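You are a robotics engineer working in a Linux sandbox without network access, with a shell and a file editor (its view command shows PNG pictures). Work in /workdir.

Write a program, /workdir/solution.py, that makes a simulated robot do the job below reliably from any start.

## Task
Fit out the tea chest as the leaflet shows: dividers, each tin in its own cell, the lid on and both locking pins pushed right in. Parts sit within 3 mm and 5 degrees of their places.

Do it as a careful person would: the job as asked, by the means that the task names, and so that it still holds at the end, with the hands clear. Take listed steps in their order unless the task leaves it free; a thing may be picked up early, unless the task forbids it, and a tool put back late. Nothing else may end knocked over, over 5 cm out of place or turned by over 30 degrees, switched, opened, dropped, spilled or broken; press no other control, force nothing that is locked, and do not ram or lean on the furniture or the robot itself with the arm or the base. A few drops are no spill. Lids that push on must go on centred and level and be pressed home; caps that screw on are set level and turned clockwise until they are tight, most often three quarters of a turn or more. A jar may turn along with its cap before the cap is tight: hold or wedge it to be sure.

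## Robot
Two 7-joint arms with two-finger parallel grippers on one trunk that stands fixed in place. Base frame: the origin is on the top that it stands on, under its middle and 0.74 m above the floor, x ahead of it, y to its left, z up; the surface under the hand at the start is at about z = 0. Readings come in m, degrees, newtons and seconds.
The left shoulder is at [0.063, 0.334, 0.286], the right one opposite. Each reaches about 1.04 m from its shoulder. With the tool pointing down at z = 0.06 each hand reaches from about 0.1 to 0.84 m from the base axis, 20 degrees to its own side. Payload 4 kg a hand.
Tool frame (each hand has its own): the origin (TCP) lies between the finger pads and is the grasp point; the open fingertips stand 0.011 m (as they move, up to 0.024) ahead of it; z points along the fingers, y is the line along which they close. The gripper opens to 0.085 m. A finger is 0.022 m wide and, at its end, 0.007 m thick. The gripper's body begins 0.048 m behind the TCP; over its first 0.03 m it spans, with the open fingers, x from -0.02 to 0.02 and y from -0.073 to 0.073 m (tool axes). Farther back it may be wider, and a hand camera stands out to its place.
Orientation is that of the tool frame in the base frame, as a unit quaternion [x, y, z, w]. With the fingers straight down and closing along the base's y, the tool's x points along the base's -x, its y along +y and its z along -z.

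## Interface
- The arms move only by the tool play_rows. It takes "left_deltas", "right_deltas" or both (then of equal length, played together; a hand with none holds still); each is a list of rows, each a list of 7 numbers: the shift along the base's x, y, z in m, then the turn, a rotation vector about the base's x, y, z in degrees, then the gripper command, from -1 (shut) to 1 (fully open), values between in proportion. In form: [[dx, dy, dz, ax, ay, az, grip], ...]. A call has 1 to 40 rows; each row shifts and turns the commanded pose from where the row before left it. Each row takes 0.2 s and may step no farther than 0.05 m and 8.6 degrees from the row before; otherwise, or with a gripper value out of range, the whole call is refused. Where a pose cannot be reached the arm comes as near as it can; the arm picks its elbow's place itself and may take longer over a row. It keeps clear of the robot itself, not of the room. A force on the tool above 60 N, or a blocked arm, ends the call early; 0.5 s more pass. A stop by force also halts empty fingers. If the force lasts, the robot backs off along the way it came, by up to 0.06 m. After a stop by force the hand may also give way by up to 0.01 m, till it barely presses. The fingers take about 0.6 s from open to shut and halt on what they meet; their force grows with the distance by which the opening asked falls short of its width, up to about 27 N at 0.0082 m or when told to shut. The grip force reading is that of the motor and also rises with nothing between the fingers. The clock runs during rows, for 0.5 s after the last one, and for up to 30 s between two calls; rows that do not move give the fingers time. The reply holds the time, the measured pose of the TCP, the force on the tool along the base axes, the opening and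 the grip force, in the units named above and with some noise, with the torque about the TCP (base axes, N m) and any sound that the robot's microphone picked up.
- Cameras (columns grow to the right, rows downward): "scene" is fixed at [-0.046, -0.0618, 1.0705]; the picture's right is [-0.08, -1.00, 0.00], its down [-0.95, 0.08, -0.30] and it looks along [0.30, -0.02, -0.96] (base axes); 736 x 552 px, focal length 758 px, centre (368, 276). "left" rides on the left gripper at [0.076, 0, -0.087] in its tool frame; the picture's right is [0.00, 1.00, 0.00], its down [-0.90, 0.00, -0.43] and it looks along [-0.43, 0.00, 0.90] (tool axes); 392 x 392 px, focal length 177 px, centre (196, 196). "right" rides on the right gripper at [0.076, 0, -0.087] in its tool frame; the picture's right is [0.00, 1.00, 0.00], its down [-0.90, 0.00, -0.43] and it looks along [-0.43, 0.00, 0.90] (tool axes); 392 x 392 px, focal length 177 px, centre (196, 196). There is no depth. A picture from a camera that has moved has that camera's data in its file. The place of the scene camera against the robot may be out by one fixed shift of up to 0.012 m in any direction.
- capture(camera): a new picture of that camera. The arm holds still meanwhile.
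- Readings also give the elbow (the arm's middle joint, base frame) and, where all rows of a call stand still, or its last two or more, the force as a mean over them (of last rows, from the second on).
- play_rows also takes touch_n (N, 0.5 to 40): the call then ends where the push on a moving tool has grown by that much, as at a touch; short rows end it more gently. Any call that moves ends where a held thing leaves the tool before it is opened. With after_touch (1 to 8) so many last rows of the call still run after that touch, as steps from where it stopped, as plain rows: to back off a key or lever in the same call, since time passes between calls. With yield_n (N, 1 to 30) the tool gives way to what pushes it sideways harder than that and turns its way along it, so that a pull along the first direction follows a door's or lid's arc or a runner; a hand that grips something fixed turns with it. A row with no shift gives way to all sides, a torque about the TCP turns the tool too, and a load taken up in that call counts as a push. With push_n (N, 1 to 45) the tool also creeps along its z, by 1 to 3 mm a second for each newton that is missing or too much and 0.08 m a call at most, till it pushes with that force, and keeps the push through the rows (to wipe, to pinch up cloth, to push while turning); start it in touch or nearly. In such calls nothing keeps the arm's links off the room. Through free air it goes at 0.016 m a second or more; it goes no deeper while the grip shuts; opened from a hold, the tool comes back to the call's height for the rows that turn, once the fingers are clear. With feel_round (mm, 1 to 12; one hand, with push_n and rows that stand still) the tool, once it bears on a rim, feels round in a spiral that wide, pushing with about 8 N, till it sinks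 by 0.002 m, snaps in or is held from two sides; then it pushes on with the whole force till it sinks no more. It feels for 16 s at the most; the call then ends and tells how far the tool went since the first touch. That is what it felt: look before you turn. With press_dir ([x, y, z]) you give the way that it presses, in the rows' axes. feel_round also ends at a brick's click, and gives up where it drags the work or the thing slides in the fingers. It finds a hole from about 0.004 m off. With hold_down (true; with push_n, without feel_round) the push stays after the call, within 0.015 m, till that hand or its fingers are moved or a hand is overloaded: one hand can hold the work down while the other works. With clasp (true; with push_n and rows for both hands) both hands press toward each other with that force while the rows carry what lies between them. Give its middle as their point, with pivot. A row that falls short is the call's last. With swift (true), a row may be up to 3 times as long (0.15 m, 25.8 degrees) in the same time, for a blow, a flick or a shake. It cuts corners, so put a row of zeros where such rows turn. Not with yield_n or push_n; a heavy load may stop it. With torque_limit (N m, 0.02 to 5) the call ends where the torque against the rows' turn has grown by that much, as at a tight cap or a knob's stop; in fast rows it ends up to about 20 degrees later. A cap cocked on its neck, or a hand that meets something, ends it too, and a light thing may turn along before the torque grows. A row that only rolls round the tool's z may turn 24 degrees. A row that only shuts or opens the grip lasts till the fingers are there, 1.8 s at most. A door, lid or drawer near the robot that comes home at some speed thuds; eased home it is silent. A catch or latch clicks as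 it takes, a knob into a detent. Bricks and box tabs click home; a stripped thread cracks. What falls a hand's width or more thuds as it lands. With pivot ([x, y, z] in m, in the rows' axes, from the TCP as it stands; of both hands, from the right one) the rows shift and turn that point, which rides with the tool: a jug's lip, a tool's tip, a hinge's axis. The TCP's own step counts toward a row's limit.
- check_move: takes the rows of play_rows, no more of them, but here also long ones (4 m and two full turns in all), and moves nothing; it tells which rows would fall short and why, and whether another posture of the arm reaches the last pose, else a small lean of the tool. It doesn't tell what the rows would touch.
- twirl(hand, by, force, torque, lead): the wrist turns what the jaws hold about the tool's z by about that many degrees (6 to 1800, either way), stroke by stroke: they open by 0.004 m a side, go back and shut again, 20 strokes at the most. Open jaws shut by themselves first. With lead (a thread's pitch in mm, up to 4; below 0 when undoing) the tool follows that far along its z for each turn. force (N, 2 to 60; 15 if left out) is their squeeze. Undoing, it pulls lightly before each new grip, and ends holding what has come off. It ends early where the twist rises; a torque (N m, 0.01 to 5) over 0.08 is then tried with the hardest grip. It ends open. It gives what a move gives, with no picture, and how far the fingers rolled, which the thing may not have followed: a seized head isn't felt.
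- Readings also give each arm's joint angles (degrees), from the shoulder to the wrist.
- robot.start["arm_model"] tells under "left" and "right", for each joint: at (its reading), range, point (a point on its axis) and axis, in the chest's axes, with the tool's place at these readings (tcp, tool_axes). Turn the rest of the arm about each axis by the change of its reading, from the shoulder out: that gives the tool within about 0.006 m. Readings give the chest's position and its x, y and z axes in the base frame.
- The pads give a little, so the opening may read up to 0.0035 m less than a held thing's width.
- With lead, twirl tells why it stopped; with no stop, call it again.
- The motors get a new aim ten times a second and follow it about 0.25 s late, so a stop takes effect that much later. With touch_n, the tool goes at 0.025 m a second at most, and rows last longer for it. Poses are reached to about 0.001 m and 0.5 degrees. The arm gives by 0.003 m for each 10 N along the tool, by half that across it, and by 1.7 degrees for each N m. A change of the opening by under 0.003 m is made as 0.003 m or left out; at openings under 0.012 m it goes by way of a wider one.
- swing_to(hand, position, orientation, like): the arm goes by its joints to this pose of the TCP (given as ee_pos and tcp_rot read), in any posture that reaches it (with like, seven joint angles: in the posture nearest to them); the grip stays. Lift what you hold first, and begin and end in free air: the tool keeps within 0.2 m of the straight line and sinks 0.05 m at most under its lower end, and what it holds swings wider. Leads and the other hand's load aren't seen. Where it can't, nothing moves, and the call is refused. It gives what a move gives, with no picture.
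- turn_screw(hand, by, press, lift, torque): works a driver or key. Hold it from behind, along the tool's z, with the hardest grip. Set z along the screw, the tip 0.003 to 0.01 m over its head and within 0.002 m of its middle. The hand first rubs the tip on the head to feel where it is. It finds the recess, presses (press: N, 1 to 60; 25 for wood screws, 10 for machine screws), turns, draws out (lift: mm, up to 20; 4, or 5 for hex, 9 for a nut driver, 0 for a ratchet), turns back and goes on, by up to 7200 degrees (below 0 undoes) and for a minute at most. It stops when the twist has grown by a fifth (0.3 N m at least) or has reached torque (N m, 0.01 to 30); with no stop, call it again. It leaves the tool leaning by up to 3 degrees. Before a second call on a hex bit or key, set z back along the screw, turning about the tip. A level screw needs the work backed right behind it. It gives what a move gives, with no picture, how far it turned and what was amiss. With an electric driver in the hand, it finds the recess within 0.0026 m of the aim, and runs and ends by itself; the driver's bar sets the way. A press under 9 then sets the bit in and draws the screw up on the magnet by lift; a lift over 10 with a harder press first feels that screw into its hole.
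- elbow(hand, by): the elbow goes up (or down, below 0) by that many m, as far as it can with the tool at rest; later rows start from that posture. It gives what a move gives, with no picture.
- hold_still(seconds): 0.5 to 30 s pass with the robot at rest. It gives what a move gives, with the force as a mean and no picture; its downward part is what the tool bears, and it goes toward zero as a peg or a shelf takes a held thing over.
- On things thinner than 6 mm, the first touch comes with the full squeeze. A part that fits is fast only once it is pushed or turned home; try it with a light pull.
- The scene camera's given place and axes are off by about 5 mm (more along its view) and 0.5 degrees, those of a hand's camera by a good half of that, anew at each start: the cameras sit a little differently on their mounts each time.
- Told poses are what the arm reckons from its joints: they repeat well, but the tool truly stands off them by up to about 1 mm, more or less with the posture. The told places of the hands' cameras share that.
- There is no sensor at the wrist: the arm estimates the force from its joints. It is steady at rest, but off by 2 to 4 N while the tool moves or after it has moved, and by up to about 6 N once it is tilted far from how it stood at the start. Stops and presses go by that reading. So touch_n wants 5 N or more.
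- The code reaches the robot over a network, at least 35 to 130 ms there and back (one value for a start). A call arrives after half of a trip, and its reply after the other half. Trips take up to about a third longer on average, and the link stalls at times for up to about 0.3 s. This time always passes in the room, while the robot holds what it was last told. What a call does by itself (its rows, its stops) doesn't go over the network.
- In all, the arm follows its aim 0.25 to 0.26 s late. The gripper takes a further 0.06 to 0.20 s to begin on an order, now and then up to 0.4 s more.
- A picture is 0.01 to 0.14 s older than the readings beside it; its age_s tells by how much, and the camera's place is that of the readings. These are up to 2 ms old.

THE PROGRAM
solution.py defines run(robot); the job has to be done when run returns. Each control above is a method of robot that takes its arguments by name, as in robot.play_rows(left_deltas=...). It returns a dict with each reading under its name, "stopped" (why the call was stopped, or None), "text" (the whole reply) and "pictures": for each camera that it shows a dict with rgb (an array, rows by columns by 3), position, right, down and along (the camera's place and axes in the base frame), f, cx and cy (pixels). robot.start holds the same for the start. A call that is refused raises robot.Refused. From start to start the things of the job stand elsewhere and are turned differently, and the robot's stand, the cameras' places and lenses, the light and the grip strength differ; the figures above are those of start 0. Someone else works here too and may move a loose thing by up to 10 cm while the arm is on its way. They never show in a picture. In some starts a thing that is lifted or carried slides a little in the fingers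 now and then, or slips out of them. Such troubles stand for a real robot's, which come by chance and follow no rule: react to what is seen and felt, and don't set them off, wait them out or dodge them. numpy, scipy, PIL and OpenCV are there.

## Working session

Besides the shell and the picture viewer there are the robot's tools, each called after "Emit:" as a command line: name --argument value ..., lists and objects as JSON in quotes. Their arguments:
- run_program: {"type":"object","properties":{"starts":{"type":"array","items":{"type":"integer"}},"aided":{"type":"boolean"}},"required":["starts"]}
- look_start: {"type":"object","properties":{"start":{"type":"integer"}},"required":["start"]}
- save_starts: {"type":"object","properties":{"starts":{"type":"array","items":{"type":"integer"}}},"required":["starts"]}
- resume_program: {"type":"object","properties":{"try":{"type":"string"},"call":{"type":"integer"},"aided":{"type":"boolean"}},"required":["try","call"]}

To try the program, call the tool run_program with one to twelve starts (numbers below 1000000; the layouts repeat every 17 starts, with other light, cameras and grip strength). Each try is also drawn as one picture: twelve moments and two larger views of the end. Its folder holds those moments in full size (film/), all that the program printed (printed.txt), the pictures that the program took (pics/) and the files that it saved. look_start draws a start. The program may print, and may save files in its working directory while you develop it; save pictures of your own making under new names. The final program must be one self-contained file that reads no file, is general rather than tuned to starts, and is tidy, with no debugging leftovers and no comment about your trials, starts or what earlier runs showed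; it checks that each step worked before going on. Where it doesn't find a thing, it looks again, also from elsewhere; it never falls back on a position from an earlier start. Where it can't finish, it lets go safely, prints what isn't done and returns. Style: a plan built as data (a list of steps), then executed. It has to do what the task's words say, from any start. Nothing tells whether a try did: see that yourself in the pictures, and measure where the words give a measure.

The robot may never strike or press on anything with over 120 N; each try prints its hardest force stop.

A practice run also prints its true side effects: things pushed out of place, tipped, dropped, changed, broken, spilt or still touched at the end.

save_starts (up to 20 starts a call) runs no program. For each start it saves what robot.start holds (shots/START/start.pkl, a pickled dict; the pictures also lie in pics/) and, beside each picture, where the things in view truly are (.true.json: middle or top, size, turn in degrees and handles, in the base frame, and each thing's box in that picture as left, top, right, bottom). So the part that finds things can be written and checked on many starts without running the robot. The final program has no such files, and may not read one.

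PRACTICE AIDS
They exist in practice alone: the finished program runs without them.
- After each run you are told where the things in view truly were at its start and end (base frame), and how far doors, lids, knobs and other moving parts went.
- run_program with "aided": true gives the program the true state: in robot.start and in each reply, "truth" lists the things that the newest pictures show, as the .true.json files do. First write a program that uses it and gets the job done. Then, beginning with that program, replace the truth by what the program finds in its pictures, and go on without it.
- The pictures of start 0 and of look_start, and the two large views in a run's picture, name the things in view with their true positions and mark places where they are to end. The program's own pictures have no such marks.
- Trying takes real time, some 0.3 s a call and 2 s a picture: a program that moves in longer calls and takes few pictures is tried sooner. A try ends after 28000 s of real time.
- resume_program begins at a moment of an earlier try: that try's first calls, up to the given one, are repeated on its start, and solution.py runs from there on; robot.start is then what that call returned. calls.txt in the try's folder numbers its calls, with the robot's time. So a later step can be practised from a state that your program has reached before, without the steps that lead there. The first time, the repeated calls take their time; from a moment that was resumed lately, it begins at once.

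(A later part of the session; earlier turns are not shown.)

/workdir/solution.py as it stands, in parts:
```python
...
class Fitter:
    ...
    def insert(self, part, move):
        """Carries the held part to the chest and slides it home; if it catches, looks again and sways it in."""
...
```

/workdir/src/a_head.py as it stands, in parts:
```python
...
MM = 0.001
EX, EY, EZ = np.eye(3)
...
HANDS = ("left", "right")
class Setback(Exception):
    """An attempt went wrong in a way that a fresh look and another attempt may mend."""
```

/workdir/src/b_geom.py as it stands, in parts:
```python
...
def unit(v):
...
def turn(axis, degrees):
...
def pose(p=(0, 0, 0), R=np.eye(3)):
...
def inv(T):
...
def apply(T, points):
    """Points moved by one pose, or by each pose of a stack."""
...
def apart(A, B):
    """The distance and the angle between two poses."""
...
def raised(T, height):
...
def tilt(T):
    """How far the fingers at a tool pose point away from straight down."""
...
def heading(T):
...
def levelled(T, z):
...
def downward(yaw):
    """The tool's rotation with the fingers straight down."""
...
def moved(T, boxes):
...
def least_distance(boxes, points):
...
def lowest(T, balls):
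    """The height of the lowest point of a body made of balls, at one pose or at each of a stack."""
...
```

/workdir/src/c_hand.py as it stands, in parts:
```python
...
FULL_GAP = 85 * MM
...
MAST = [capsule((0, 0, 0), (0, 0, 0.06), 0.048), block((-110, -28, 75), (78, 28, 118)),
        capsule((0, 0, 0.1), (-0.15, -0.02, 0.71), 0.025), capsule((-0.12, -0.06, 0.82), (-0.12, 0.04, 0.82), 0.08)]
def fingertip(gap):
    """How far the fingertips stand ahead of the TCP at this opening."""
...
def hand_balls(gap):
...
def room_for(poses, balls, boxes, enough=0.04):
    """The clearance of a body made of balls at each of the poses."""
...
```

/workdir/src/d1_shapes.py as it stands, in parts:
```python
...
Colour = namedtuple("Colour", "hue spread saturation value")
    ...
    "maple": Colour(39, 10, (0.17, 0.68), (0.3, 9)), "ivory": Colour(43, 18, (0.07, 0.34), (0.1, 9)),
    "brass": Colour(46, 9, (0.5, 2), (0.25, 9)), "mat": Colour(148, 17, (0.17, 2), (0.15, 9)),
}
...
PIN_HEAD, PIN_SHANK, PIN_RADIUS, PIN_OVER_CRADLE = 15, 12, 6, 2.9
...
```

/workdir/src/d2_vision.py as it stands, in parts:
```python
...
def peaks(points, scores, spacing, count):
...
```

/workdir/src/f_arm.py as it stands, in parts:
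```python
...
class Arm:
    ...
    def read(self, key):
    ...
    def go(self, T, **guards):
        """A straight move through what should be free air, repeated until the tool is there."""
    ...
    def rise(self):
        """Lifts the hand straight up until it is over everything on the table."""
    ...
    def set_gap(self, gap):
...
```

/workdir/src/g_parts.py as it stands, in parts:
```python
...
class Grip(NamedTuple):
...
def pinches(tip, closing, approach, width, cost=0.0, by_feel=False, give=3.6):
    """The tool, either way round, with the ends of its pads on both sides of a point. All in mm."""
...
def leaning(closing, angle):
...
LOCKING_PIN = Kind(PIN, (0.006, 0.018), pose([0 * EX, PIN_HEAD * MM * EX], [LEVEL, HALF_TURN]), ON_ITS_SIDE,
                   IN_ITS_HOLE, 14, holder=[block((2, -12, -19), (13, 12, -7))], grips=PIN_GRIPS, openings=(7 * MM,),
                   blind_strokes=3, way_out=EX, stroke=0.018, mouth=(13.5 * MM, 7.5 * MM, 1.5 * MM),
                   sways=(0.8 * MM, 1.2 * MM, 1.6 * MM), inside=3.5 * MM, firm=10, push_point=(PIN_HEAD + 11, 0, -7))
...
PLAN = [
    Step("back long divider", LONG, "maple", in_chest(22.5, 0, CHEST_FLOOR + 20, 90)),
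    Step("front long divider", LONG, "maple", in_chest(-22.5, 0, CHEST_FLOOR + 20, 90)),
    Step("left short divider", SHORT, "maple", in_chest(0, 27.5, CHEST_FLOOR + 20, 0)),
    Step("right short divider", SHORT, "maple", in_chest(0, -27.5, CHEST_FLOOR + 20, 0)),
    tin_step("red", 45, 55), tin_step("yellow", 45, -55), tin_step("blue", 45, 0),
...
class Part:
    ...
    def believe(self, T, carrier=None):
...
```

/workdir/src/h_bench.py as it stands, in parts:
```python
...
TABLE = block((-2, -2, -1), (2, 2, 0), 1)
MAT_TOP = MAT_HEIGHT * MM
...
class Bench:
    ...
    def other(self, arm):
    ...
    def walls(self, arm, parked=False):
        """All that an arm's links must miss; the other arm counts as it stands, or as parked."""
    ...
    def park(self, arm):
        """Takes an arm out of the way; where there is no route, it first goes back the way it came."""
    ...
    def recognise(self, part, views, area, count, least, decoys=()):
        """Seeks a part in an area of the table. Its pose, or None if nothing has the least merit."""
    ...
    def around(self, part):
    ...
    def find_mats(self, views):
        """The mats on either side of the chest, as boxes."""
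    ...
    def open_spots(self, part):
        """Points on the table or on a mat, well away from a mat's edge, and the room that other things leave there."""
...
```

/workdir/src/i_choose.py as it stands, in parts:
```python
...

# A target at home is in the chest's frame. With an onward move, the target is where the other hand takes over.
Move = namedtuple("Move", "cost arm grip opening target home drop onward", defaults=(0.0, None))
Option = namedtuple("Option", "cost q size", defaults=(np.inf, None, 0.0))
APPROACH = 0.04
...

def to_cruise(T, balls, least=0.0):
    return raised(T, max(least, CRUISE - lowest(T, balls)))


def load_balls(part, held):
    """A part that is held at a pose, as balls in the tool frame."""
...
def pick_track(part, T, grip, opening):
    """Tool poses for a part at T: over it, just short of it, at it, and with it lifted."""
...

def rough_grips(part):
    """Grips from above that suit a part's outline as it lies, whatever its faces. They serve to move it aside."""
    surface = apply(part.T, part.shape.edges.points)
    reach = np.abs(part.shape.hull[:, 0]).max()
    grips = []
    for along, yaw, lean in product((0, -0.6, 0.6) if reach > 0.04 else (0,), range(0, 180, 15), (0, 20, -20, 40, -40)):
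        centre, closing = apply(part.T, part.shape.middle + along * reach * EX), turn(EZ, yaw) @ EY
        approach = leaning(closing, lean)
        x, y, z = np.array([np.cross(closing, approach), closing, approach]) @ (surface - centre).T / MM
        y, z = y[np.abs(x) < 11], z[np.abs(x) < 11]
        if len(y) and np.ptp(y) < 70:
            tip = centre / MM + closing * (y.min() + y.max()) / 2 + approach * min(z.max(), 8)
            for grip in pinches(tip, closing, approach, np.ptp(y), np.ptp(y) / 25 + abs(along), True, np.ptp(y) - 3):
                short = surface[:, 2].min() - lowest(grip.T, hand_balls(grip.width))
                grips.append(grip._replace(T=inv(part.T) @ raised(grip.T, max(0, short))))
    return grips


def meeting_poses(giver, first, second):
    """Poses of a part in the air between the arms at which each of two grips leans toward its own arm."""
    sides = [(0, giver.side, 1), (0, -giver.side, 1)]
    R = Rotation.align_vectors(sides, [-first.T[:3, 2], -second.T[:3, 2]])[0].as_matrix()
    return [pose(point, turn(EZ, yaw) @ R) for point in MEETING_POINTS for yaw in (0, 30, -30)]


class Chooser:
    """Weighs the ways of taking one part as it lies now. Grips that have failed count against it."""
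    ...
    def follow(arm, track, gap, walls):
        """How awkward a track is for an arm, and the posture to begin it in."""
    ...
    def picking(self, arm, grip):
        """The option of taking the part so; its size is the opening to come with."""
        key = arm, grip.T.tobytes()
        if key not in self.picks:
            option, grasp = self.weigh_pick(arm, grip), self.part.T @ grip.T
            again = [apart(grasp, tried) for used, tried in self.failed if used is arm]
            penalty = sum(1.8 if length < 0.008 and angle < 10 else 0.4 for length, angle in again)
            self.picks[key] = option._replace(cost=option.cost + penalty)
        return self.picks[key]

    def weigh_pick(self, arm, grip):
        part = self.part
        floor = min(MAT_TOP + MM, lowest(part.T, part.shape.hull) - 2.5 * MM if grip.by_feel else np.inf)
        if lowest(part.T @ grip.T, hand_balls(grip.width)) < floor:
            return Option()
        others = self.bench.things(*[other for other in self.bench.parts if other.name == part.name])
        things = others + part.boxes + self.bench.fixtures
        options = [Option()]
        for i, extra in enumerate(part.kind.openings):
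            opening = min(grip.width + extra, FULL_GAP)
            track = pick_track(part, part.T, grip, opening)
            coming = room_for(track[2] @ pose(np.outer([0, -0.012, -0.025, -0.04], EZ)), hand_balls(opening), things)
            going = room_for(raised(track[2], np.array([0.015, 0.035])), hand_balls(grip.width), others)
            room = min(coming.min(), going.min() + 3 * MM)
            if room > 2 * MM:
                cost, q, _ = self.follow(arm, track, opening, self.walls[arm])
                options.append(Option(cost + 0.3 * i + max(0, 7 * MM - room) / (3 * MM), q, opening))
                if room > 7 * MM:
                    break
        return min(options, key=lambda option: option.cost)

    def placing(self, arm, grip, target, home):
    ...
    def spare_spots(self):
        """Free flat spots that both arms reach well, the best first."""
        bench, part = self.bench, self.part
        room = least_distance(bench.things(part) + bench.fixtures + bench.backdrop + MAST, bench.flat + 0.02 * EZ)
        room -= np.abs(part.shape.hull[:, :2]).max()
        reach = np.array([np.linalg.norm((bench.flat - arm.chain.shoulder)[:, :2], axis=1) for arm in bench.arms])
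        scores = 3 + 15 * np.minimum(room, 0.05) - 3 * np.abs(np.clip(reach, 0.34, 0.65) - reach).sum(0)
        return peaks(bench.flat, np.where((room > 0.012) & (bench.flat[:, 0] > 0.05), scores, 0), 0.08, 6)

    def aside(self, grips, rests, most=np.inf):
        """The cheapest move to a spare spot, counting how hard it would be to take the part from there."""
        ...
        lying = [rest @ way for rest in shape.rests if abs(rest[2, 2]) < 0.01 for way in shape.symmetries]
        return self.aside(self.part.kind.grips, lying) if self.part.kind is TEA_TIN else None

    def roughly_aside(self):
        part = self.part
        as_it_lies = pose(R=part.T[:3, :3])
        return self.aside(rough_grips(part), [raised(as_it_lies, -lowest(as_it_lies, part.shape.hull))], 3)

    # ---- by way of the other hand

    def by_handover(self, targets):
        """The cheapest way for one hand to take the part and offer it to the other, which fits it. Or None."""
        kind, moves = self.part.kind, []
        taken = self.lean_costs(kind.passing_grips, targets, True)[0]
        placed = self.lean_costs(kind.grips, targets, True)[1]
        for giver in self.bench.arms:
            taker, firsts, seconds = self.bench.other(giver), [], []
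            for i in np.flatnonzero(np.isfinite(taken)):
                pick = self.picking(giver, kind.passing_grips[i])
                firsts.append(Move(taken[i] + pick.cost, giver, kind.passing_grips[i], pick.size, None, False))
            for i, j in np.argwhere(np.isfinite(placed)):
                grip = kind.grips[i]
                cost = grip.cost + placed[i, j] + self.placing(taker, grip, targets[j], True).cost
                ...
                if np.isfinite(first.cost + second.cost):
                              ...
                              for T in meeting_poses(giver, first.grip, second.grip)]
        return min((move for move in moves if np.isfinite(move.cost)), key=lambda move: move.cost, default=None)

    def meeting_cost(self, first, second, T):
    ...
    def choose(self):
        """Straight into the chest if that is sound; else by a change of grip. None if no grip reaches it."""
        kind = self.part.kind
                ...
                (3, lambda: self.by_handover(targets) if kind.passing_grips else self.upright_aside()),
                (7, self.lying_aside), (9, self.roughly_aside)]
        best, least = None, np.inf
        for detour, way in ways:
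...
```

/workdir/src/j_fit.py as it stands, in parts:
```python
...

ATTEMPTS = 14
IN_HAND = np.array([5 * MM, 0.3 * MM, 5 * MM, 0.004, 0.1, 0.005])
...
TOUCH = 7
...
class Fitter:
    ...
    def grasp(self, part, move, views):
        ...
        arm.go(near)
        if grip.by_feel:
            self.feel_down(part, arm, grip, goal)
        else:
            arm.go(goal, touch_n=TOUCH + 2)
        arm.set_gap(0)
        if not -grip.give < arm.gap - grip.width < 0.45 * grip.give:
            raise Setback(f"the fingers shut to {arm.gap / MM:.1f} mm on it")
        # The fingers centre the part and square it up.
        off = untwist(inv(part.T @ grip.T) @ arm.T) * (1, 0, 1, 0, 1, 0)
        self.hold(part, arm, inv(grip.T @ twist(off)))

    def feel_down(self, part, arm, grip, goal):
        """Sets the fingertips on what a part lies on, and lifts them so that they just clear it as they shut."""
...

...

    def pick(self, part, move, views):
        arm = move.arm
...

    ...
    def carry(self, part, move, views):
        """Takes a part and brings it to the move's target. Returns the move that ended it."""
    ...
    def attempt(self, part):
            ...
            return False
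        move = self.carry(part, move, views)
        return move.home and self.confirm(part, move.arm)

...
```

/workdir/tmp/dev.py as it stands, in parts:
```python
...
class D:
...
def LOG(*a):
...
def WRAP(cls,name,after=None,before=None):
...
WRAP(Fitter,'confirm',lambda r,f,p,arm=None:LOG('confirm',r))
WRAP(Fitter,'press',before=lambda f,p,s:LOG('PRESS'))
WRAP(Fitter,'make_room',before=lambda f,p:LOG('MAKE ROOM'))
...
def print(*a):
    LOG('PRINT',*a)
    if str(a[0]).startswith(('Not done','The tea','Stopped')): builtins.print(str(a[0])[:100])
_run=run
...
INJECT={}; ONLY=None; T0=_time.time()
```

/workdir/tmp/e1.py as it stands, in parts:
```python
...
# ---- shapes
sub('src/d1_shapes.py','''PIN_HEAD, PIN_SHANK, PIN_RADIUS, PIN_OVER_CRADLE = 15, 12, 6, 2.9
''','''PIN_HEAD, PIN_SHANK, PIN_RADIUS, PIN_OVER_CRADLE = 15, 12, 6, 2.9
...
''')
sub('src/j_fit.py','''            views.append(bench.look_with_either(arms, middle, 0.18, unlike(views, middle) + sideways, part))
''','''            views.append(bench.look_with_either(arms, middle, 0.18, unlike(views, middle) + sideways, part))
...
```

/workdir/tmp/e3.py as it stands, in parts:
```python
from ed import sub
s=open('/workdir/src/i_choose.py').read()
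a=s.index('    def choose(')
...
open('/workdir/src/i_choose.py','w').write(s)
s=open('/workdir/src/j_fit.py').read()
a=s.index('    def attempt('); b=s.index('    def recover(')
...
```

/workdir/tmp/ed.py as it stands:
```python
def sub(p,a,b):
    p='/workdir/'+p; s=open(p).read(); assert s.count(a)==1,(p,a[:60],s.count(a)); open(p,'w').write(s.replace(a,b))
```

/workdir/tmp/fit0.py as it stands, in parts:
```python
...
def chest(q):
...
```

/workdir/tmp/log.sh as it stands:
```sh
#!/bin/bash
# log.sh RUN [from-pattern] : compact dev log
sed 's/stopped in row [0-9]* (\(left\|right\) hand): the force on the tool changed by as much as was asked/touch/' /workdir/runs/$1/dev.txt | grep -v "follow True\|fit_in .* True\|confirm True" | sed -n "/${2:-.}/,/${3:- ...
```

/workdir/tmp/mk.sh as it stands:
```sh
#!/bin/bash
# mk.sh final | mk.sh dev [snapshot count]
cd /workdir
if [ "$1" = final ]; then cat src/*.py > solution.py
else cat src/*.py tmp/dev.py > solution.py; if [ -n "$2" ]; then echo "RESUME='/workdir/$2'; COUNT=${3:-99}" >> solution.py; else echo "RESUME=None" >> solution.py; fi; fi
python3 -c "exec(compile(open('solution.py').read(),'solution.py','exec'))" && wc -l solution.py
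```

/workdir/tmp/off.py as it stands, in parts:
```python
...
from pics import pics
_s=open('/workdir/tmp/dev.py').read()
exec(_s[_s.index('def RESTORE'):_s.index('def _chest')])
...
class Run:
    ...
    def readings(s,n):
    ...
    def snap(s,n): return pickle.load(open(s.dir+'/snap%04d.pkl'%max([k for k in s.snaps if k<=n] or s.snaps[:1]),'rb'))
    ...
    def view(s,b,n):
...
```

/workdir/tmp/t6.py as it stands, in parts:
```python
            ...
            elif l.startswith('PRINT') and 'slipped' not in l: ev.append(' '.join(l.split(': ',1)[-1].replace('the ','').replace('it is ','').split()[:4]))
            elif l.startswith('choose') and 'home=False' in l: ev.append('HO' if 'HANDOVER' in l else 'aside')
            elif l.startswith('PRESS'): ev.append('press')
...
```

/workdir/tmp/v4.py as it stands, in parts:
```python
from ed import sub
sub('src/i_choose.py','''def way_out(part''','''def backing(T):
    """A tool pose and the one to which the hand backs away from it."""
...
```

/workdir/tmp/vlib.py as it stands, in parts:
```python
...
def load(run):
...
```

```bash
cd /workdir; cat > tmp/e2.py <<'E'
from ed import sub
sub('src/d1_shapes.py','Colour(148, 17, (0.17, 2), (0.15, 9))','Colour(138, 26, (0.12, 2), (0.15, 9))')
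s=open('/workdir/src/i_choose.py').read()
a=s.index('def rough_grips'); b=s.index('def meeting_poses')
s=s[:a]+'''def rough_grips(part):
    """Grips from above, square to a part's outline as it lies, whatever its faces. They serve to move it aside."""
    surface, reach = apply(part.T, part.shape.edges.points), np.abs(part.shape.hull[:, 0]).max()
    closings = [unit(axis * (1, 1, 0)) for axis in part.T[:3, :3].T if abs(axis[2]) < 0.72]
    offsets = np.linspace(-0.8, 0.8, 7) * reach if reach > 0.04 else np.array([0, -7, 7]) * MM
    grips = []
    for closing, offset, lean in product(closings, offsets, (0, 12, -12, 25, -25, 40, -40)):
        centre, approach = part.middle + offset * np.cross(closing, EZ), leaning(closing, lean)
        x, y, z = np.array([np.cross(closing, approach), closing, approach]) @ (surface - centre).T / MM
        y, z = y[np.abs(x) < 11], z[np.abs(x) < 11]
        if len(y) and np.ptp(y) < 70:
            tip = centre / MM + closing * (y.min() + y.max()) / 2 + approach * min(z.max(), 8)
            cost = np.ptp(y) / 25 + abs(offset) / reach
            for grip in pinches(tip, closing, approach, np.ptp(y), cost, True, np.ptp(y) - 3):
                short = surface[:, 2].min() + MM - lowest(grip.T, hand_balls(grip.width))
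                grips.append(grip._replace(T=inv(part.T) @ raised(grip.T, max(0, short))))
    return grips


def drag_track(T, shift):
    """Poses of the shut fingers as they come down to T and then slide along."""
    return np.array([to_cruise(T, hand_balls(0), 0.05), T, pose(shift / 2) @ T, pose(shift) @ T])


'''+s[b:]
open('/workdir/src/i_choose.py','w').write(s)
sub('src/i_choose.py','''    sides = [(0, giver.side, 1), (0, -giver.side, 1)]
''','''    if abs(first.T[:3, 2] @ second.T[:3, 2]) > 0.95:
        return []
    sides = [(0, giver.side, 1), (0, -giver.side, 1)]
''')
sub('src/i_choose.py','''        part = self.part
        floor = min(MAT_TOP + MM, lowest(part.T, part.shape.hull) - 2.5 * MM if grip.by_feel else np.inf)
        if lowest(part.T @ grip.T, hand_balls(grip.width)) < floor:
            return Option()
        others = self.bench.things(*[other for other in self.bench.parts if other.name == part.name])
        things = others + part.boxes + self.bench.fixtures
        options = [Option()]
        for i, extra in enumerate(part.kind.openings):
            opening = min(grip.width + extra, FULL_GAP)
            track = pick_track(part, part.T, grip, opening)
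            coming = room_for(track[2] @ pose(np.outer([0, -0.012, -0.025, -0.04], EZ)), hand_balls(opening), things)
            going = room_for(raised(track[2], np.array([0.015, 0.035])), hand_balls(grip.width), others)
            room = min(coming.min(), going.min() + 3 * MM)
            if room > 2 * MM:
                cost, q, _ = self.follow(arm, track, opening, self.walls[arm])
                options.append(Option(cost + 0.3 * i + max(0, 7 * MM - room) / (3 * MM), q, opening))
                if room > 7 * MM:
                    break
        return min(options, key=lambda option: option.cost)
''','''        part, options = self.part, [Option()]
        for i, extra in enumerate(part.kind.openings):
            opening = min(grip.width + extra, FULL_GAP)
            room = self.finger_room(grip, opening)
            if room > 2 * MM:
                cost, q, _ = self.follow(arm, pick_track(part, part.T, grip, opening), opening, self.walls[arm])
                options.append(Option(cost + 0.3 * i + max(0, 7 * MM - room) / (3 * MM), q, opening))
                if room > 7 * MM:
                    break
        return min(options, key=lambda option: option.cost)

    def finger_room(self, grip, opening):
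        """The least clearance of the hand as it comes to the part, shuts on it and lifts it."""
        bench, part = self.bench, self.part
        grasp, shut = part.T @ grip.T, hand_balls(grip.width)
        others = bench.things(*[other for other in bench.parts if other.name == part.name])
        if grip.by_feel:
            grasp, ground = raised(grasp, 2.8 * MM), others + bench.fixtures + bench.mats + [TABLE]
            if min(room_for(grasp, balls, ground) for balls in (shut, hand_balls(opening))) < 2 * MM:
                return 0.0
        elif lowest(grasp, shut) < MAT_TOP + MM:
            return 0.0
        coming = room_for(grasp @ pose(np.outer([0, -0.012, -0.025, -0.04], EZ)), hand_balls(opening),
                          others + part.boxes + bench.fixtures)
        return min(coming.min(), room_for(raised(grasp, np.array([0.015, 0.035])), shut, others).min() + 3 * MM)
''')
sub('src/i_choose.py','''        room = least_distance(bench.things(part) + bench.fixtures + bench.backdrop + MAST, bench.flat + 0.02 * EZ)
        room -= np.abs(part.shape.hull[:, :2]).max()
        reach = np.array([np.linalg.norm((bench.flat - arm.chain.shoulder)[:, :2], axis=1) for arm in bench.arms])
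        scores = 3 + 15 * np.minimum(room, 0.05) - 3 * np.abs(np.clip(reach, 0.34, 0.65) - reach).sum(0)
        return peaks(bench.flat, np.where((room > 0.012) & (bench.flat[:, 0] > 0.05), scores, 0), 0.08, 6)
''','''        spots, room = bench.open_spots(part)
        room -= np.abs(part.shape.hull[:, :2]).max()
        reach = np.array([np.linalg.norm((spots - arm.chain.shoulder)[:, :2], axis=1) for arm in bench.arms])
        scores = 3 + 15 * np.minimum(room, 0.05) - 3 * np.abs(np.clip(reach, 0.34, 0.65) - reach).sum(0)
        return peaks(spots, np.where((room > 0.012) & (spots[:, 0] > 0.05), scores, 0), 0.08, 6)
''')
sub('src/i_choose.py','''    # ---- by way of the other hand
''','''    def slides(self):
        """Shifts along which the part meets nothing, with a cost for how hemmed in they leave it; the best first."""
        bench, part = self.bench, self.part
        obstacles = bench.things(part) + bench.fixtures + bench.mats + bench.backdrop + MAST
        surface = np.c_[apply(part.T, part.shape.edges.points) + 2 * MM * EZ, np.zeros(len(part.shape.edges.points))]
        least = min(0.0, room_for(np.eye(4), surface, obstacles)) - 2 * MM
        spots, room = bench.open_spots(part)
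        spots, ends = spots[room > 0.04], apply(part.T, np.outer([-0.05, 0.05], EX))
        slides = []
        for angle in range(0, 360, 10):
            shifts = np.outer(np.arange(1, 21) * 6 * MM, turn(EZ, heading(bench.chest.T) + angle) @ EX)
            free = np.minimum.accumulate(room_for(pose(shifts), surface, obstacles)) > least
            for shift in shifts[free][4::3]:
                to_open = np.linalg.norm((ends[:, None] + shift - spots)[..., :2], axis=-1).min(1)
                slides.append((60 * to_open.min() + 15 * to_open.max() + 15 * np.linalg.norm(shift), shift))
        return sorted(slides, key=lambda slide: slide[0])

    def dragging(self):
        """The cheapest way to slide a flat part into the open under the shut fingertips, or None."""
        bench, part = self.bench, self.part
        things, moves = bench.things(part) + bench.fixtures, []
        for cost, shift in self.slides()[:12]:
            for along, yaw, lean in product((0, -0.035, 0.035), range(0, 360, 45), (0, 15)):
                R = downward(heading(part.T) + yaw) @ turn(EY, -lean)
                T = pose(apply(part.T, along * EX) - fingertip(0) * R[:, 2], R)
                track = drag_track(raised(T, (3 + lean / 5) * MM), shift)
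                if room_for(track, hand_balls(0), things).min() > 3 * MM:
                    grip = Grip(inv(part.T) @ track[1], 0.0, cost + 30 * abs(along) + lean / 15, True, 0.0)
                    moves += [Move(grip.cost + self.follow(arm, track, 0, self.walls[arm]).cost + self.penalty(arm, grip),
                                   arm, grip, 0.0, pose(shift) @ part.T, False) for arm in bench.arms]
            if cheapest(moves):
                break
        return cheapest(moves)

    # ---- by way of the other hand
''')
sub('src/i_choose.py','''            option, grasp = self.weigh_pick(arm, grip), self.part.T @ grip.T
            again = [apart(grasp, tried) for used, tried in self.failed if used is arm]
            penalty = sum(1.8 if length < 0.008 and angle < 10 else 0.4 for length, angle in again)
            self.picks[key] = option._replace(cost=option.cost + penalty)
        return self.picks[key]
''','''            option = self.weigh_pick(arm, grip)
            self.picks[key] = option._replace(cost=option.cost + self.penalty(arm, grip))
        return self.picks[key]

    def penalty(self, arm, grip):
        again = [apart(self.part.T @ grip.T, tried) for used, tried in self.failed if used is arm]
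        return sum(1.8 if length < 0.008 and angle < 10 else 0.4 for length, angle in again)
''')
sub('src/i_choose.py','''        return min((move for move in moves if np.isfinite(move.cost)), key=lambda move: move.cost, default=None)
''','''        return cheapest(moves)
''')
sub('src/i_choose.py','''def to_cruise(T''','''def cheapest(moves):
    return min((move for move in moves if np.isfinite(move.cost)), key=lambda move: move.cost, default=None)


def to_cruise(T''')
sub('src/i_choose.py','''                (7, self.lying_aside), (9, self.roughly_aside)]
''','''                (7, self.dragging if kind.passing_grips else self.lying_aside), (9, self.roughly_aside)]
''')
sub('src/i_choose.py','''# A target at home is in the chest's frame. With an onward move, the target is where the other hand takes over.
''','''# A target at home is in the chest's frame. With an onward move, the target is where the other hand takes over.
# With an opening of zero the part is not lifted but dragged to the target.
''')
# ---- fitter
s=open('/workdir/src/j_fit.py').read()
a=s.index('        if grip.by_feel:\n            self.feel_down'); b=s.index('        # The fingers centre the part')
s=s[:a]+'''        if grip.by_feel:
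            self.feel_down(part, move, goal)
        else:
            arm.go(goal, touch_n=TOUCH + 2)
        # Fingers that miss reach farther the more they shut, so near the table they shut in two steps.
        for gap in (grip.width - 9 * MM, 0) if grip.by_feel and grip.width > 0.022 else (0,):
            arm.set_gap(gap)
            found = arm.gap
            if not max(-grip.give, gap + 2 * MM - grip.width) < found - grip.width < 0.45 * grip.give:
                arm.set_gap(max(move.opening, found + 4 * MM))
                raise Setback(f"the fingers shut to {found / MM:.1f} mm on it")
'''+s[b:]
a=s.index('    def feel_down'); b=s.index('    def pick(self')
s=s[:a]+'''    def feel_down(self, part, move, goal):
        """Feels for what a part lies on, and holds the fingertips so that they just clear that as they shut."""
        arm, grip = move.arm, move.grip
        arm.go(raised(goal, 6 * MM), touch_n=TOUCH)
        touched = arm.shift(-14 * MM * EZ, step=2 * MM, touch_n=TOUCH - 1)
        ground = lowest(arm.T, hand_balls(arm.gap))
        too_high = ground - lowest(goal, hand_balls(grip.width))
        by_touch = part.kind is LOCKING_PIN and move.home
        if too_high > 3.5 * MM or by_touch and not touched:
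            raise Setback("the fingertips did not find what it lies on")
        if by_touch:
            tips = apply(arm.T, fingertip(arm.gap) * EZ)[2]
            cradled = MAT_TOP + 4.5 * MM < tips < MAT_TOP + 9 * MM
            part.believe(levelled(part.T, tips + PIN_OVER_CRADLE * MM if cradled else ground + PIN_RADIUS * MM))
        least = ground + 0.9 * MM - lowest(arm.T, hand_balls(grip.width))
        arm.shift(max(least, (part.T @ grip.T - arm.T)[2, 3] - 0.7 * MM) * EZ)

    def hold(self, part, arm, held):
        part.carrier, part.local = arm, held
        arm.load, arm.least_gap = load_balls(part, held), arm.gap - max(2.5 * MM, 0.2 * arm.gap)
        self.bench.lifted.add(part.colour)

    def drag(self, part, move):
        """Sets the shut fingertips on a part and slides it to the move's target."""
        arm, shift = move.arm, (move.target - part.T)[:3, 3]
        track = drag_track(part.T @ move.grip.T, shift)
        self.bench.park(self.bench.other(arm))
        arm.set_gap(0)
        self.reach(arm, track)
        arm.go(raised(track[1], 0.025), touch_n=TOUCH)
        if arm.shift(-0.04 * EZ, step=3 * MM, touch_n=TOUCH - 1):
            arm.shift(shift, step=4 * MM, push_n=TOUCH, press_dir=[0, 0, -1])
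            part.believe(move.target)
        arm.shift(0.012 * EZ, step=5 * MM)
        arm.rise()

'''+s[b:]
open('/workdir/src/j_fit.py','w').write(s)
sub('src/j_fit.py','''        move = self.carry(part, move, views)
        return move.home''','''        if not move.opening:
            self.failed.append((move.arm, part.T @ move.grip.T))
            self.drag(part, move)
            return False
        move = self.carry(part, move, views)
        return move.home''')
sub('src/j_fit.py','ATTEMPTS = 14','ATTEMPTS = 18')
sub('tmp/dev.py',"WRAP(Fitter,'press',","WRAP(Fitter,'drag',before=lambda f,p,m:LOG('DRAG',(m.target-p.T)[:3,3]*1000,'at',m.grip.T[:3,3]*1000))\nWRAP(Fitter,'press',")
E
cd tmp; python3 e2.py; python3 t8.py 015_start{10,5} 014_start{1,2,12} | sed 's/np.float64//g'
cat > t9.py <<'E'
# redo the choices made for dropped parts, offline
from off import *
import re
def mats(R,txt):
    n=int(re.findall(r'\[(\d+) [^\n]*\]   flat',txt)[0]); b=R.bench(n); caps=[c for c in R.caps if c<=n]
    k=[int(x) for x in re.findall(r'\[(\d+) [^\n]*\] calibrate',txt)]; caps=[c for c in caps if c>k[0]][:5]+[c for c in caps if c>k[1]][:5]
    return b.find_mats([R.view(b,c) for c in caps]),[x for p in b.parts if p.boxes for x in moved(p.T,p.kind.holder)]
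def show(m,b,p):
    if not m: return 'NONE'
    k='home' if m.home else 'HO' if m.onward else 'drag %s'%np.round((m.target-p.T)[:2,3]*1000) if not m.opening else 'aside'
    return f'{m.arm.name[0]} {k} c{m.cost:.1f} tilt{tilt(p.T@m.grip.T):.0f} w{m.grip.width*1000:.0f}/{m.opening*1000:.0f} tip{np.round(apply(m.grip.T,fingertip(m.grip.width)*EZ)*1000)}'
if __name__=='__main__':
  mode=sys.argv[1]
  for run in sys.argv[2:]:
    R=Run(run); txt=open(R.dir+'/dev.txt').read(); M,F=mats(R,txt); last=None
    for m in re.finditer(r'\[(\d+) [^\n]*\] locate \[(.*?)\] y(\S+) t(\S+) (\d) views',txt):
        n=int(m[1]); b=R.bench(n-1); p=b.current; c=np.array(m[2].split(),float)/1000
        if mode not in p.name or abs(c[2]-.029)<.002 and float(m[4])<1 or 'pin' in mode and abs(c[2]-.018)<.003: continue
        if last is not None and np.linalg.norm(c-last)<.006: continue
        last=c; b.mats,b.fixtures=M,F; b.lifted={p.colour}
        p.believe(pose(c,turn(EZ,float(m[3]))@turn(EX,float(m[4])))); V=[R.view(b,k) for k in [k for k in R.caps if k<=n][-int(m[5]):]]
        T=b.recognise(p,V,b.around(p),4,.15)
        if T is None: print(run[4:],n,'None'); continue
        p.believe(T)
        for a in b.arms: a.readings[a.name+'_joint angles']=a.parked
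        t0=time.time(); print(run[9:],n,np.round((T-b.chest.T)[:3,3]*1000),'y%.0f t%.0f'%(heading(T),np.degrees(np.arccos(T[2,2]))),show(Chooser(b,p).choose(),b,p),'%.0fs'%(time.time()-t0),flush=True)
E
(python3 t9.py divider 015_start{0,3,5,7} > o1.txt 2>&1 &) ; python3 t9.py divider 015_start{9,10,13,14} > o2.txt 2>&1; sleep 5; cat o1.txt o2.txt
```

```text
015_start10 1.2s [([20.0, 284.0], (-179.9), (0.32)), ([28.0, -266.0], (177.7), (0.48))]
015_start5 1.3s [([30.0, 305.0], (-0.5), (0.51)), ([14.0, -272.0], (-177.7), (0.52))]
014_start1 1.1s [([10.0, 307.0], (-176.3), (0.48)), ([-1.0, -279.0], (-177.2), (0.51))]
014_start2 1.1s [([32.0, 308.0], (-178.3), (0.47)), ([21.0, -272.0], (171.9), (0.56))]
014_start12 1.1s [([21.0, 285.0], (-0.0), (0.49)), ([22.0, -278.0], (-2.2), (0.46))]
0 135 [ -21. -178.   23.] y96 t90 l HO c2.1 tilt14 w40/58 tip[55. -1.  0.] 1s
0 193 [  22. -238.   29.] y91 t9 r home c0.8 tilt9 w5/23 tip[0. 0. 4.] 0s
0 213 [  72. -101.   20.] y28 t0 l drag [26. 15.] c3.7 tilt0 w0/0 tip[35. -0.  3.] 1s
0 238 [-206.  -25.   21.] y30 t0 l home c0.1 tilt0 w5/23 tip[0. 0. 4.] 0s
0 266 [-162.  -38.    2.] y32 t90 l HO c1.5 tilt0 w40/58 tip[-52.  -1.   0.] 1s
3 130 [ -65. -204.   24.] y71 t90 l HO c1.0 tilt0 w40/58 tip[55.  1.  0.] 1s
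3 156 [ 7. 38. 60.] y171 t90 r HO c0.2 tilt0 w40/58 tip[55.  1.  0.] 2s
3 201 [ 28. 115.   2.] y-178 t90 l drag [-120.    0.] c3.5 tilt0 w0/0 tip[-0.  3. -0.] 1s
3 231 [ 28. 116.   2.] y-178 t90 l drag [-120.    0.] c3.5 tilt0 w0/0 tip[-0.  3.  0.] 1s
3 252 [ 28. 116.   4.] y-178 t90 l drag [-120.    0.] c3.5 tilt0 w0/0 tip[-0.  3.  0.] 1s
3 466 [  18. -177.   20.] y113 t84 l HO c3.2 tilt14 w40/58 tip[42.  1.  0.] 1s
3 562 [  38. -172.   18.] y99 t86 l HO c2.6 tilt13 w40/58 tip[42.  1.  0.] 1s
3 587 [-99. 481.   2.] y16 t90 r HO c0.7 tilt0 w40/58 tip[52. -1.  0.] 1s
3 651 [  73. -252.   29.] y89 t9 r home c0.6 tilt9 w5/23 tip[0. 0. 4.] 0s
5 171 [  34. -119.    9.] y2 t71 l drag [30.  5.] c4.3 tilt0 w0/0 tip[0. 3. 1.] 1s
5 438 [  25. -209.   24.] y130 t90 r HO c0.5 tilt0 w40/58 tip[52.  1.  0.] 2s
5 444 [  34. -118.    9.] y2 t72 l drag [30.  5.] c4.2 tilt0 w0/0 tip[-0.  3.  1.] 1s
5 463 [  24. -210.   24.] y130 t90 l HO c0.5 tilt0 w40/58 tip[-52.   1.   0.] 2s
7 174 [-3. -9. 54.] y26 t88 l HO c0.6 tilt5 w40/58 tip[-52.   1.   0.] 1s
7 256 [  53. -172.   21.] y53 t82 l HO c1.0 tilt16 w40/58 tip[-52.  -1.   0.] 2s
9 143 [ -18. -224.   24.] y69 t88 l HO c0.5 tilt2 w40/58 tip[-55.  -1.   0.] 1s
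9 171 [  37. -138.    9.] y16 t100 l drag [42. 24.] c2.4 tilt0 w0/0 tip[-0. -3. -1.] 1s
9 369 [  34. -130.    4.] y10 t90 r HO c1.9 tilt0 w40/49 tip[69.  1.  0.] 1s
9 404 [  31. -259.   29.] y94 t9 l home c0.4 tilt9 w5/23 tip[0. 0. 4.] 0s
9 426 [  52. -253.   24.] y94 t92 l drag [-42.  51.] c2.7 tilt0 w0/0 tip[-0. -3. -0.] 1s
9 455 [ -35. -258.   36.] y55 t86 l HO c1.5 tilt17 w40/58 tip[66.  1.  0.] 1s
9 504 [129. 127.   9.] y135 t94 l drag [-37. -31.] c4.7 tilt0 w0/0 tip[-35.  -3.  -0.] 1s
9 576 [  -8. -311.   19.] y54 t90 l HO c1.5 tilt14 w40/58 tip[52.  1.  0.] 1s
start9 666 None
10 92 [22.  0. 54.] y89 t90 l HO c0.7 tilt18 w40/58 tip[-55.  -1.   0.] 2s
10 105 [ 22. -13.  54.] y89 t19 l home c0.5 tilt19 w5/23 tip[0. 0. 4.] 0s
10 180 [ -29. -195.   25.] y77 t92 l HO c0.1 tilt2 w40/58 tip[-55.   1.   0.] 2s
10 261 [  22. -151.   20.] y43 t101 l HO c0.9 tilt16 w40/58 tip[-52.   1.   0.] 2s
10 282 [  26. -169.   24.] y60 t90 l HO c0.5 tilt0 w40/58 tip[-52.   1.   0.] 2s
10 322 [  28. -160.   22.] y59 t96 l HO c0.9 tilt17 w40/58 tip[-52.   1.   0.] 2s
10 423 [  45. -118.    9.] y178 t108 r HO c1.1 tilt18 w40/58 tip[-66.  -1.   0.] 2s
13 159 [ -47. -152.   38.] y96 t92 l HO c0.7 tilt19 w40/58 tip[55.  1.  0.] 2s
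13 236 [  -8. -159.   22.] y85 t92 l HO c0.9 tilt17 w40/58 tip[-52.   1.   0.] 1s
13 319 [ 21. -76.  78.] y21 t0 l home c0.0 tilt0 w5/23 tip[0. 0. 4.] 0s
14 94 [  63. -140.    9.] y25 t97 r HO c0.8 tilt8 w40/58 tip[69.  1.  0.] 1s
14 111 [  58. -128.    8.] y22 t97 r HO c0.8 tilt7 w40/58 tip[69.  1.  0.] 1s
14 135 [  55. -121.    8.] y19 t97 r HO c0.8 tilt7 w40/58 tip[69.  1.  0.] 1s
14 227 [ 71. -98.  20.] y8 t180 l HO c2.7 tilt30 w5/23 tip[55.  0. -6.] 1s
14 252 [ 28. 114.  20.] y168 t162 l drag [48. -6.] c4.1 tilt0 w0/0 tip[35.  1. -3.] 1s
14 279 [-63. 465.   2.] y-14 t90 r HO c0.6 tilt0 w40/58 tip[-55.  -1.   0.] 1s
```

```bash
cd /workdir; cat > tmp/e3.py <<'E'
from ed import sub
sub('src/i_choose.py','''        things, moves = bench.things(part) + bench.fixtures, []
        for cost, shift in self.slides()[:12]:
''','''        things, moves = bench.things(part) + bench.fixtures, []
        for cost, shift in self.slides()[:12]:
            cost += 6 * part.T[2, 2] ** 2
''')
E
cd tmp; python3 e3.py; (python3 t9.py pin 015_start{0,3,5,7} > o1.txt 2>&1 &) ; python3 t9.py pin 015_start{9,10,13,14} > o2.txt 2>&1; sleep 5; cat o1.txt o2.txt
cat > mksnap.py <<'E'
# mksnap.py RUN CALL x y z yaw tilt : a snapshot for resuming at any call
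from t9 import *
run,n=sys.argv[1],int(sys.argv[2]); R=Run(run); S=R.snap(n); x=list(map(float,sys.argv[3:]))
if 'mats' not in S:
    M,F=mats(R,open(R.dir+'/dev.txt').read()); S['mats']=[tuple(m) for m in M]; S['fixtures']=[tuple(f) for f in F]
S['n']=n; S['readings']=R.readings(n); S['arms']=[S['readings'][h+'_finger_gap'] for h in HANDS]; S['lifted']={PLAN[S['index']].colour}
if x: S['parts'][S['index']+1]=(S['parts'][S['index']+1][0],False,pose(np.array(x[:3])/1000,turn(EZ,x[3])@turn(EX,x[4])))
pickle.dump(S,open('/workdir/tmp/snap.pkl','wb')); print(PLAN[S['index']].name,R.L[n][0],[r for r,_ in R.ref if r<=n])
E
python3 mksnap.py 015_start3 200 362 -60 2 -178 90; grep -n "^ *\(19[6-9]\|20[0-2]\)\b" ../runs/015_start3/calls.txt | cut -c1-100
```

```text
/workdir/tmp/t9.py:26: RuntimeWarning: invalid value encountered in arccos
  t0=time.time(); print(run[9:],n,np.round((T-b.chest.T)[:3,3]*1000),'y%.0f t%.0f'%(heading(T),np.degrees(np.arccos(T[2,2]))),show(Chooser(b,p).choose(),b,p),'%.0fs'%(time.time()-t0),flush=True)
0 480 [113. -71.   7.] y-2 tnan r home c0.9 tilt0 w12/19 tip[14.  0. -2.] 0s
0 508 [140. 120.   6.] y-54 t0 r aside c3.2 tilt0 w12/19 tip[ 1. -0. -5.] 5s
0 532 [124. 124.   6.] y-90 t0 r home c1.8 tilt0 w12/19 tip[14.  0. -2.] 0s
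0 559 [-146.   90.    6.] y7 t0 l home c0.8 tilt0 w12/19 tip[14.  0. -2.] 0s
0 669 [ -72. -127.    6.] y19 t0 l aside c3.7 tilt12 w27/34 tip[ 2.  1. -3.] 4s
0 719 [ -43. -134.    6.] y-129 t0 NONE 5s
5 823 [50. 54. 89.] y55 t0 r home c0.7 tilt0 w12/19 tip[14.  0. -2.] 0s
5 854 [-154. -116.    5.] y-147 t0 r home c4.3 tilt0 w12/19 tip[14.  0. -2.] 0s
5 896 [-44. 108.   5.] y13 t0 r aside c4.6 tilt12 w27/34 tip[ 2.  5. -3.] 4s
7 426 [ 173. -219.    7.] y84 t0 l aside c4.2 tilt0 w12/19 tip[-6. -0. -5.] 5s
7 472 [103. -71.   5.] y120 t0 r aside c4.5 tilt25 w12/19 tip[-2. -0. -0.] 5s
9 954 [ -13. -421.    7.] y-92 t0 NONE 5s
9 988 [  78. -409.    6.] y143 t0 NONE 4s
9 1047 [  93. -416.    7.] y-25 t0 NONE 5s
9 1073 [ 167. -389.    6.] y-112 t0 NONE 5s
9 1156 [ 160. -386.    7.] y-108 t0 NONE 5s
9 1271 [ -34. -342.    6.] y-144 t0 NONE 5s
9 1451 [  57. -397.    6.] y79 t0 NONE 5s
10 956 [74. 39. 90.] y85 t0 l home c0.9 tilt0 w12/19 tip[14.  0. -2.] 0s
13 419 [ 175. -218.    6.] y76 t0 r aside c3.7 tilt0 w12/19 tip[-6. -0. -5.] 5s
13 445 [-169.  -29.    6.] y-78 t0 l home c0.9 tilt0 w12/19 tip[14.  0. -2.] 0s
13 650 [-175.  212.    5.] y113 t0 NONE 6s
/workdir/tmp/t9.py:26: RuntimeWarning: invalid value encountered in arccos
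  t0=time.time(); print(run[9:],n,np.round((T-b.chest.T)[:3,3]*1000),'y%.0f t%.0f'%(heading(T),np.degrees(np.arccos(T[2,2]))),show(Chooser(b,p).choose(),b,p),'%.0fs'%(time.time()-t0),flush=True)
start14 1128 None
14 1535 [237. 268.   5.] y-2 tnan NONE 6s
front long divider swing_to []
196:196 412.1 s swing_to
197:197 412.2 s capture
198:198 416.0 s swing_to
199:199 417.5 s play_rows
200:200 421.6 s swing_to
201:201 421.7 s capture
202:202 430.0 s swing_to
```

```bash
cd /workdir; cat > tmp/e4.py <<'E'
s=open('/workdir/src/i_choose.py').read()
a=s.index('def rough_grips'); b=s.index('def drag_track')
s=s[:a]+'''def rough_grips(part):
    """Grips from above that suit a part's outline as it lies, whatever its faces. They serve to move it aside.

    A grip that is not square to the part turns it as the fingers shut, which is harmless only with a pin.
    """
    surface = apply(part.T, part.shape.edges.points) / MM
    closings = [(unit(axis * (1, 1, 0)), 0) for axis in part.T[:3, :3].T if abs(axis[2]) < 0.72]
    if part.kind is LOCKING_PIN:
        closings += [(turn(EZ, heading(part.T) + yaw) @ EX, 2) for yaw in (30, 60, -30, -60)]
    grips = []
    for (closing, cost), offset, lean in product(closings, np.linspace(-0.52, 0.52, 7), (0, 12, -12, 25, -25, 40, -40)):
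        along, approach = np.cross(closing, EZ), leaning(closing, lean)
        centre = part.middle / MM + offset * np.ptp(surface @ along) * along
        x, y, z = np.array([np.cross(closing, approach), closing, approach]) @ (surface - centre).T
        y, z = y[np.abs(x) < 11], z[np.abs(x) < 11]
        if len(y) > 3 and 4 < np.ptp(y) < 70:
            tip, width = centre + closing * (y.min() + y.max()) / 2 + approach * min(z.max(), 8), np.ptp(y)
            for grip in pinches(tip, closing, approach, width, cost + width / 25 + 3 * abs(offset), True, width - 3):
                short = (surface[:, 2].min() + 1) * MM - lowest(grip.T, hand_balls(grip.width))
                grips.append(grip._replace(T=inv(part.T) @ raised(grip.T, max(0, short))))
    return grips


'''+s[b:]
open('/workdir/src/i_choose.py','w').write(s)
E
cd tmp; python3 e4.py; python3 t9.py pin 015_start{0,5} 2>&1 | grep -v "Warn\|t0="; cd ..; tmp/mk.sh dev tmp/snap.pkl 1
```

```text
0 480 [113. -71.   7.] y-2 tnan r home c0.9 tilt0 w12/19 tip[14.  0. -2.] 0s
0 508 [140. 120.   6.] y-54 t0 r aside c3.2 tilt0 w12/19 tip[ 1. -0. -5.] 5s
0 532 [124. 124.   6.] y-90 t0 r home c1.8 tilt0 w12/19 tip[14.  0. -2.] 0s
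0 559 [-146.   90.    6.] y7 t0 l home c0.8 tilt0 w12/19 tip[14.  0. -2.] 0s
0 669 [ -72. -127.    6.] y19 t0 l aside c3.7 tilt12 w27/34 tip[ 2.  1. -3.] 5s
0 719 [ -43. -134.    6.] y-129 t0 l aside c5.3 tilt0 w18/25 tip[-2. -4. -5.] 6s
5 823 [50. 54. 89.] y55 t0 r home c0.7 tilt0 w12/19 tip[14.  0. -2.] 0s
5 854 [-154. -116.    5.] y-147 t0 r home c4.3 tilt0 w12/19 tip[14.  0. -2.] 0s
5 896 [-44. 108.   5.] y13 t0 r aside c5.7 tilt12 w27/34 tip[ 2.  5. -3.] 6s
2426 solution.py
```

Emit:
resume_program --try "015_start3" --call 200 --aided true

```text
start 3: the program ran to its end; ended at 576 s after 76 calls; force stops 0; side effects: none; picture: runs/016_start3/film.png
truly, at the start (base frame, m): long divider middle [0.27, -0.424, 0.029], turned -91.0 degrees; short divider middle [0.36, -0.427, 0.029], turned -91.0 degrees; long divider middle [0.315, -0.426, 0.029], turned -91.0 degrees; short divider middle [0.405, -0.428, 0.029], turned -91.0 degrees; red tea tin middle [0.436, -0.571, 0.041], turned -91.0 degrees; blue tea tin middle [0.324, 0.005, 0.041], turned -90.0 degrees; yellow tea tin middle [0.338, -0.592, 0.041], turned -73.0 degrees; green tea tin middle [0.231, 0.042, 0.041], turned -90.0 degrees; black tea tin middle [0.059, -0.512, 0.032], turned -38.0 degrees; orange tea tin middle [0.09, 0.02, 0.032], turned 120.0 degrees; purple tea tin middle [0.476, 0.005, 0.041], turned -94.0 degrees; pink tea tin middle [0.389, 0.005, 0.041], turned -90.0 degrees; chest lid middle [0.394, 0.15, 0.044], turned -90.0 degrees; locking pin middle [0.46, -0.397, 0.019], turned 89.0 degrees; locking pin middle [0.459, -0.455, 0.019], turned -91.0 degrees; cruet stand middle [0.617, -0.56, 0.043], turned -77.0 degrees
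truly, at the end (base frame, m): long divider middle [0.312, -0.175, 0.03], turned 90.0 degrees; short divider middle [0.36, -0.427, 0.029], turned -91.0 degrees; long divider middle [0.357, -0.175, 0.03], turned -90.0 degrees; short divider middle [0.405, -0.428, 0.029], turned -91.0 degrees; red tea tin middle [0.436, -0.571, 0.041], turned -91.0 degrees; blue tea tin middle [0.324, 0.005, 0.041], turned -90.0 degrees; yellow tea tin middle [0.338, -0.592, 0.041], turned -73.0 degrees; green tea tin middle [0.231, 0.042, 0.041], turned -90.0 degrees; black tea tin middle [0.059, -0.512, 0.032], turned -38.0 degrees; orange tea tin middle [0.09, 0.02, 0.032], turned 120.0 degrees; purple tea tin middle [0.476, 0.005, 0.041], turned -94.0 degrees; pink tea tin middle [0.389, 0.005, 0.041], turned -90.0 degrees; chest lid middle [0.394, 0.15, 0.044], turned -90.0 degrees; tea chest middle [0.334, -0.175, 0.029], turned -90.0 degrees; cutting board middle [0.364, -0.472, 0.011], turned -91.0 degrees; leaflet middle [0.626, -0.197, 0.133], turned -89.0 degrees
calls 276 t 576 cpu 14 rss 168 real 538
```

```bash
cd /workdir; W=200 tmp/log.sh 016_start3; cd tmp; python3 - <<'E'
from off import *
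f=open('/workdir/runs/016_start3/log.pkl','rb'); i=0
while True:
    try: n,k,r=pickle.load(f)
    except EOFError: break
    if 'push_n' in k: print(i,len(k.get('left_deltas',k.get('right_deltas'))),prev['left_ee_pos'],prev['time'],r['left_ee_pos'],r['left_force'],r['time'],r.get('stopped'))
    if 'left_ee_pos' in r: prev=r
    i+=1
E
```

```text
[200 0s c1] ===== front long divider
[205 431s c2] locate [361.6 -58.8   3.8] y-178.6 t90.0 2 views merit 0.47 | truth d=[0.6 0.2 1.8] y-179.0 t90
[205 431s c3] choose right cost 3.5 tilts 0/0 w0 open0 drop0 home=False [241.6 -58.8   3.8] y-178.6 t90.0 
[205 431s c3] DRAG [-120.    0.    0.] at [-0.  26.8  0. ]
[210 445s c4]    stop: touch [361.  -58.7  28.5] F [-1.2, -1.9, 1.4] touch 6
[219 462s c5] locate [255.7 -55.4   3.2] y-178.7 t90.0 2 views merit 0.53 | truth d=[-0.3 -0.4  1.2] y-179.0 t90
[219 462s c6] choose left cost 0.4 tilts 0/45 w40 open58 drop0 home=False [360.   0. 220.] y0.0 t45.0 HANDOVER
[230 487s c7]    stop: touch [200.3 -58.5  20.1] F [1.0, 0.4, 0.7] touch 6
[233 491s c7] grasped gap 40.1 held-nominal [0.2 0.2 0. ] | truth d=[-0.6 -0.5  1.3] y-178.0 t90
[241 507s c8]   inspect 2 views d(tool) [-0.4 -0.2  1.6] [ 0.4  0.3 -0.2] sup 0.51 | truth d=[ 0.2  0.  -0.4] y0.0 t47
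[249 522s c8] grasped gap 4.4 held-nominal [0.5 0.  0.1] | truth d=[1.4 0.3 0. ] y0.0 t47
[255 533s c9]   chest moved [ 0.7 -0.7] -0.0 1 views
[266 559s c13]   inspect 2 views d(tool) [-1.5  0.1 -0.5] [-0.   0.   0.4] sup 0.55 | truth d=[ 0.2 -0.7  0.4] y90.0 t0
[268 565s c13]    stop: touch [ 311.5 -174.2   57.2] F [-2.2, -0.8, 2.3] touch 7
[269 566s c13]   stroke True sway 0.0 part-goal [ 0.1 -0.1 -0.2] F [-3.3 -1.8 11.5] gap 4.4
[276 576s c14]   shortfall 0.7 [ 0.1 -0.4 -0. ] [0.  0.  0.1] | truth d=[-0.6 -0.2  0. ] y90.0 t0
11 31 [0.4709, 0.3289, 0.8911] 444.6 [0.4709, 0.3289, 0.8911] [0.7, 1.4, -0.1] 451.3 None
```

```bash
cd /workdir
python3 - <<'E'
import sys; sys.path.insert(0,'/workdir/tmp')
from ed import sub
sub('tmp/dev.py',"""    LOG('PRINT',*a)
""","""    LOG('PRINT',*a); D.lost=getattr(D,'lost',0)+('nowhere' in str(a[0]) or 'no grip' in str(a[0]))
    if D.lost==4 and INJECT: D.lost=5; raise RuntimeError('gave up')
""")
sub('tmp/t6.py',"ev.append('HO' if 'HANDOVER' in l else 'aside')","ev.append('HO' if 'HANDOVER' in l else 'drag' if 'open0' in l else 'aside')")
E
tmp/mk.sh dev; echo "INJECT={'divider':.55,'lid':.5,'pin':.9,'tin':.25}" >> solution.py
```

```text
2427 solution.py
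```

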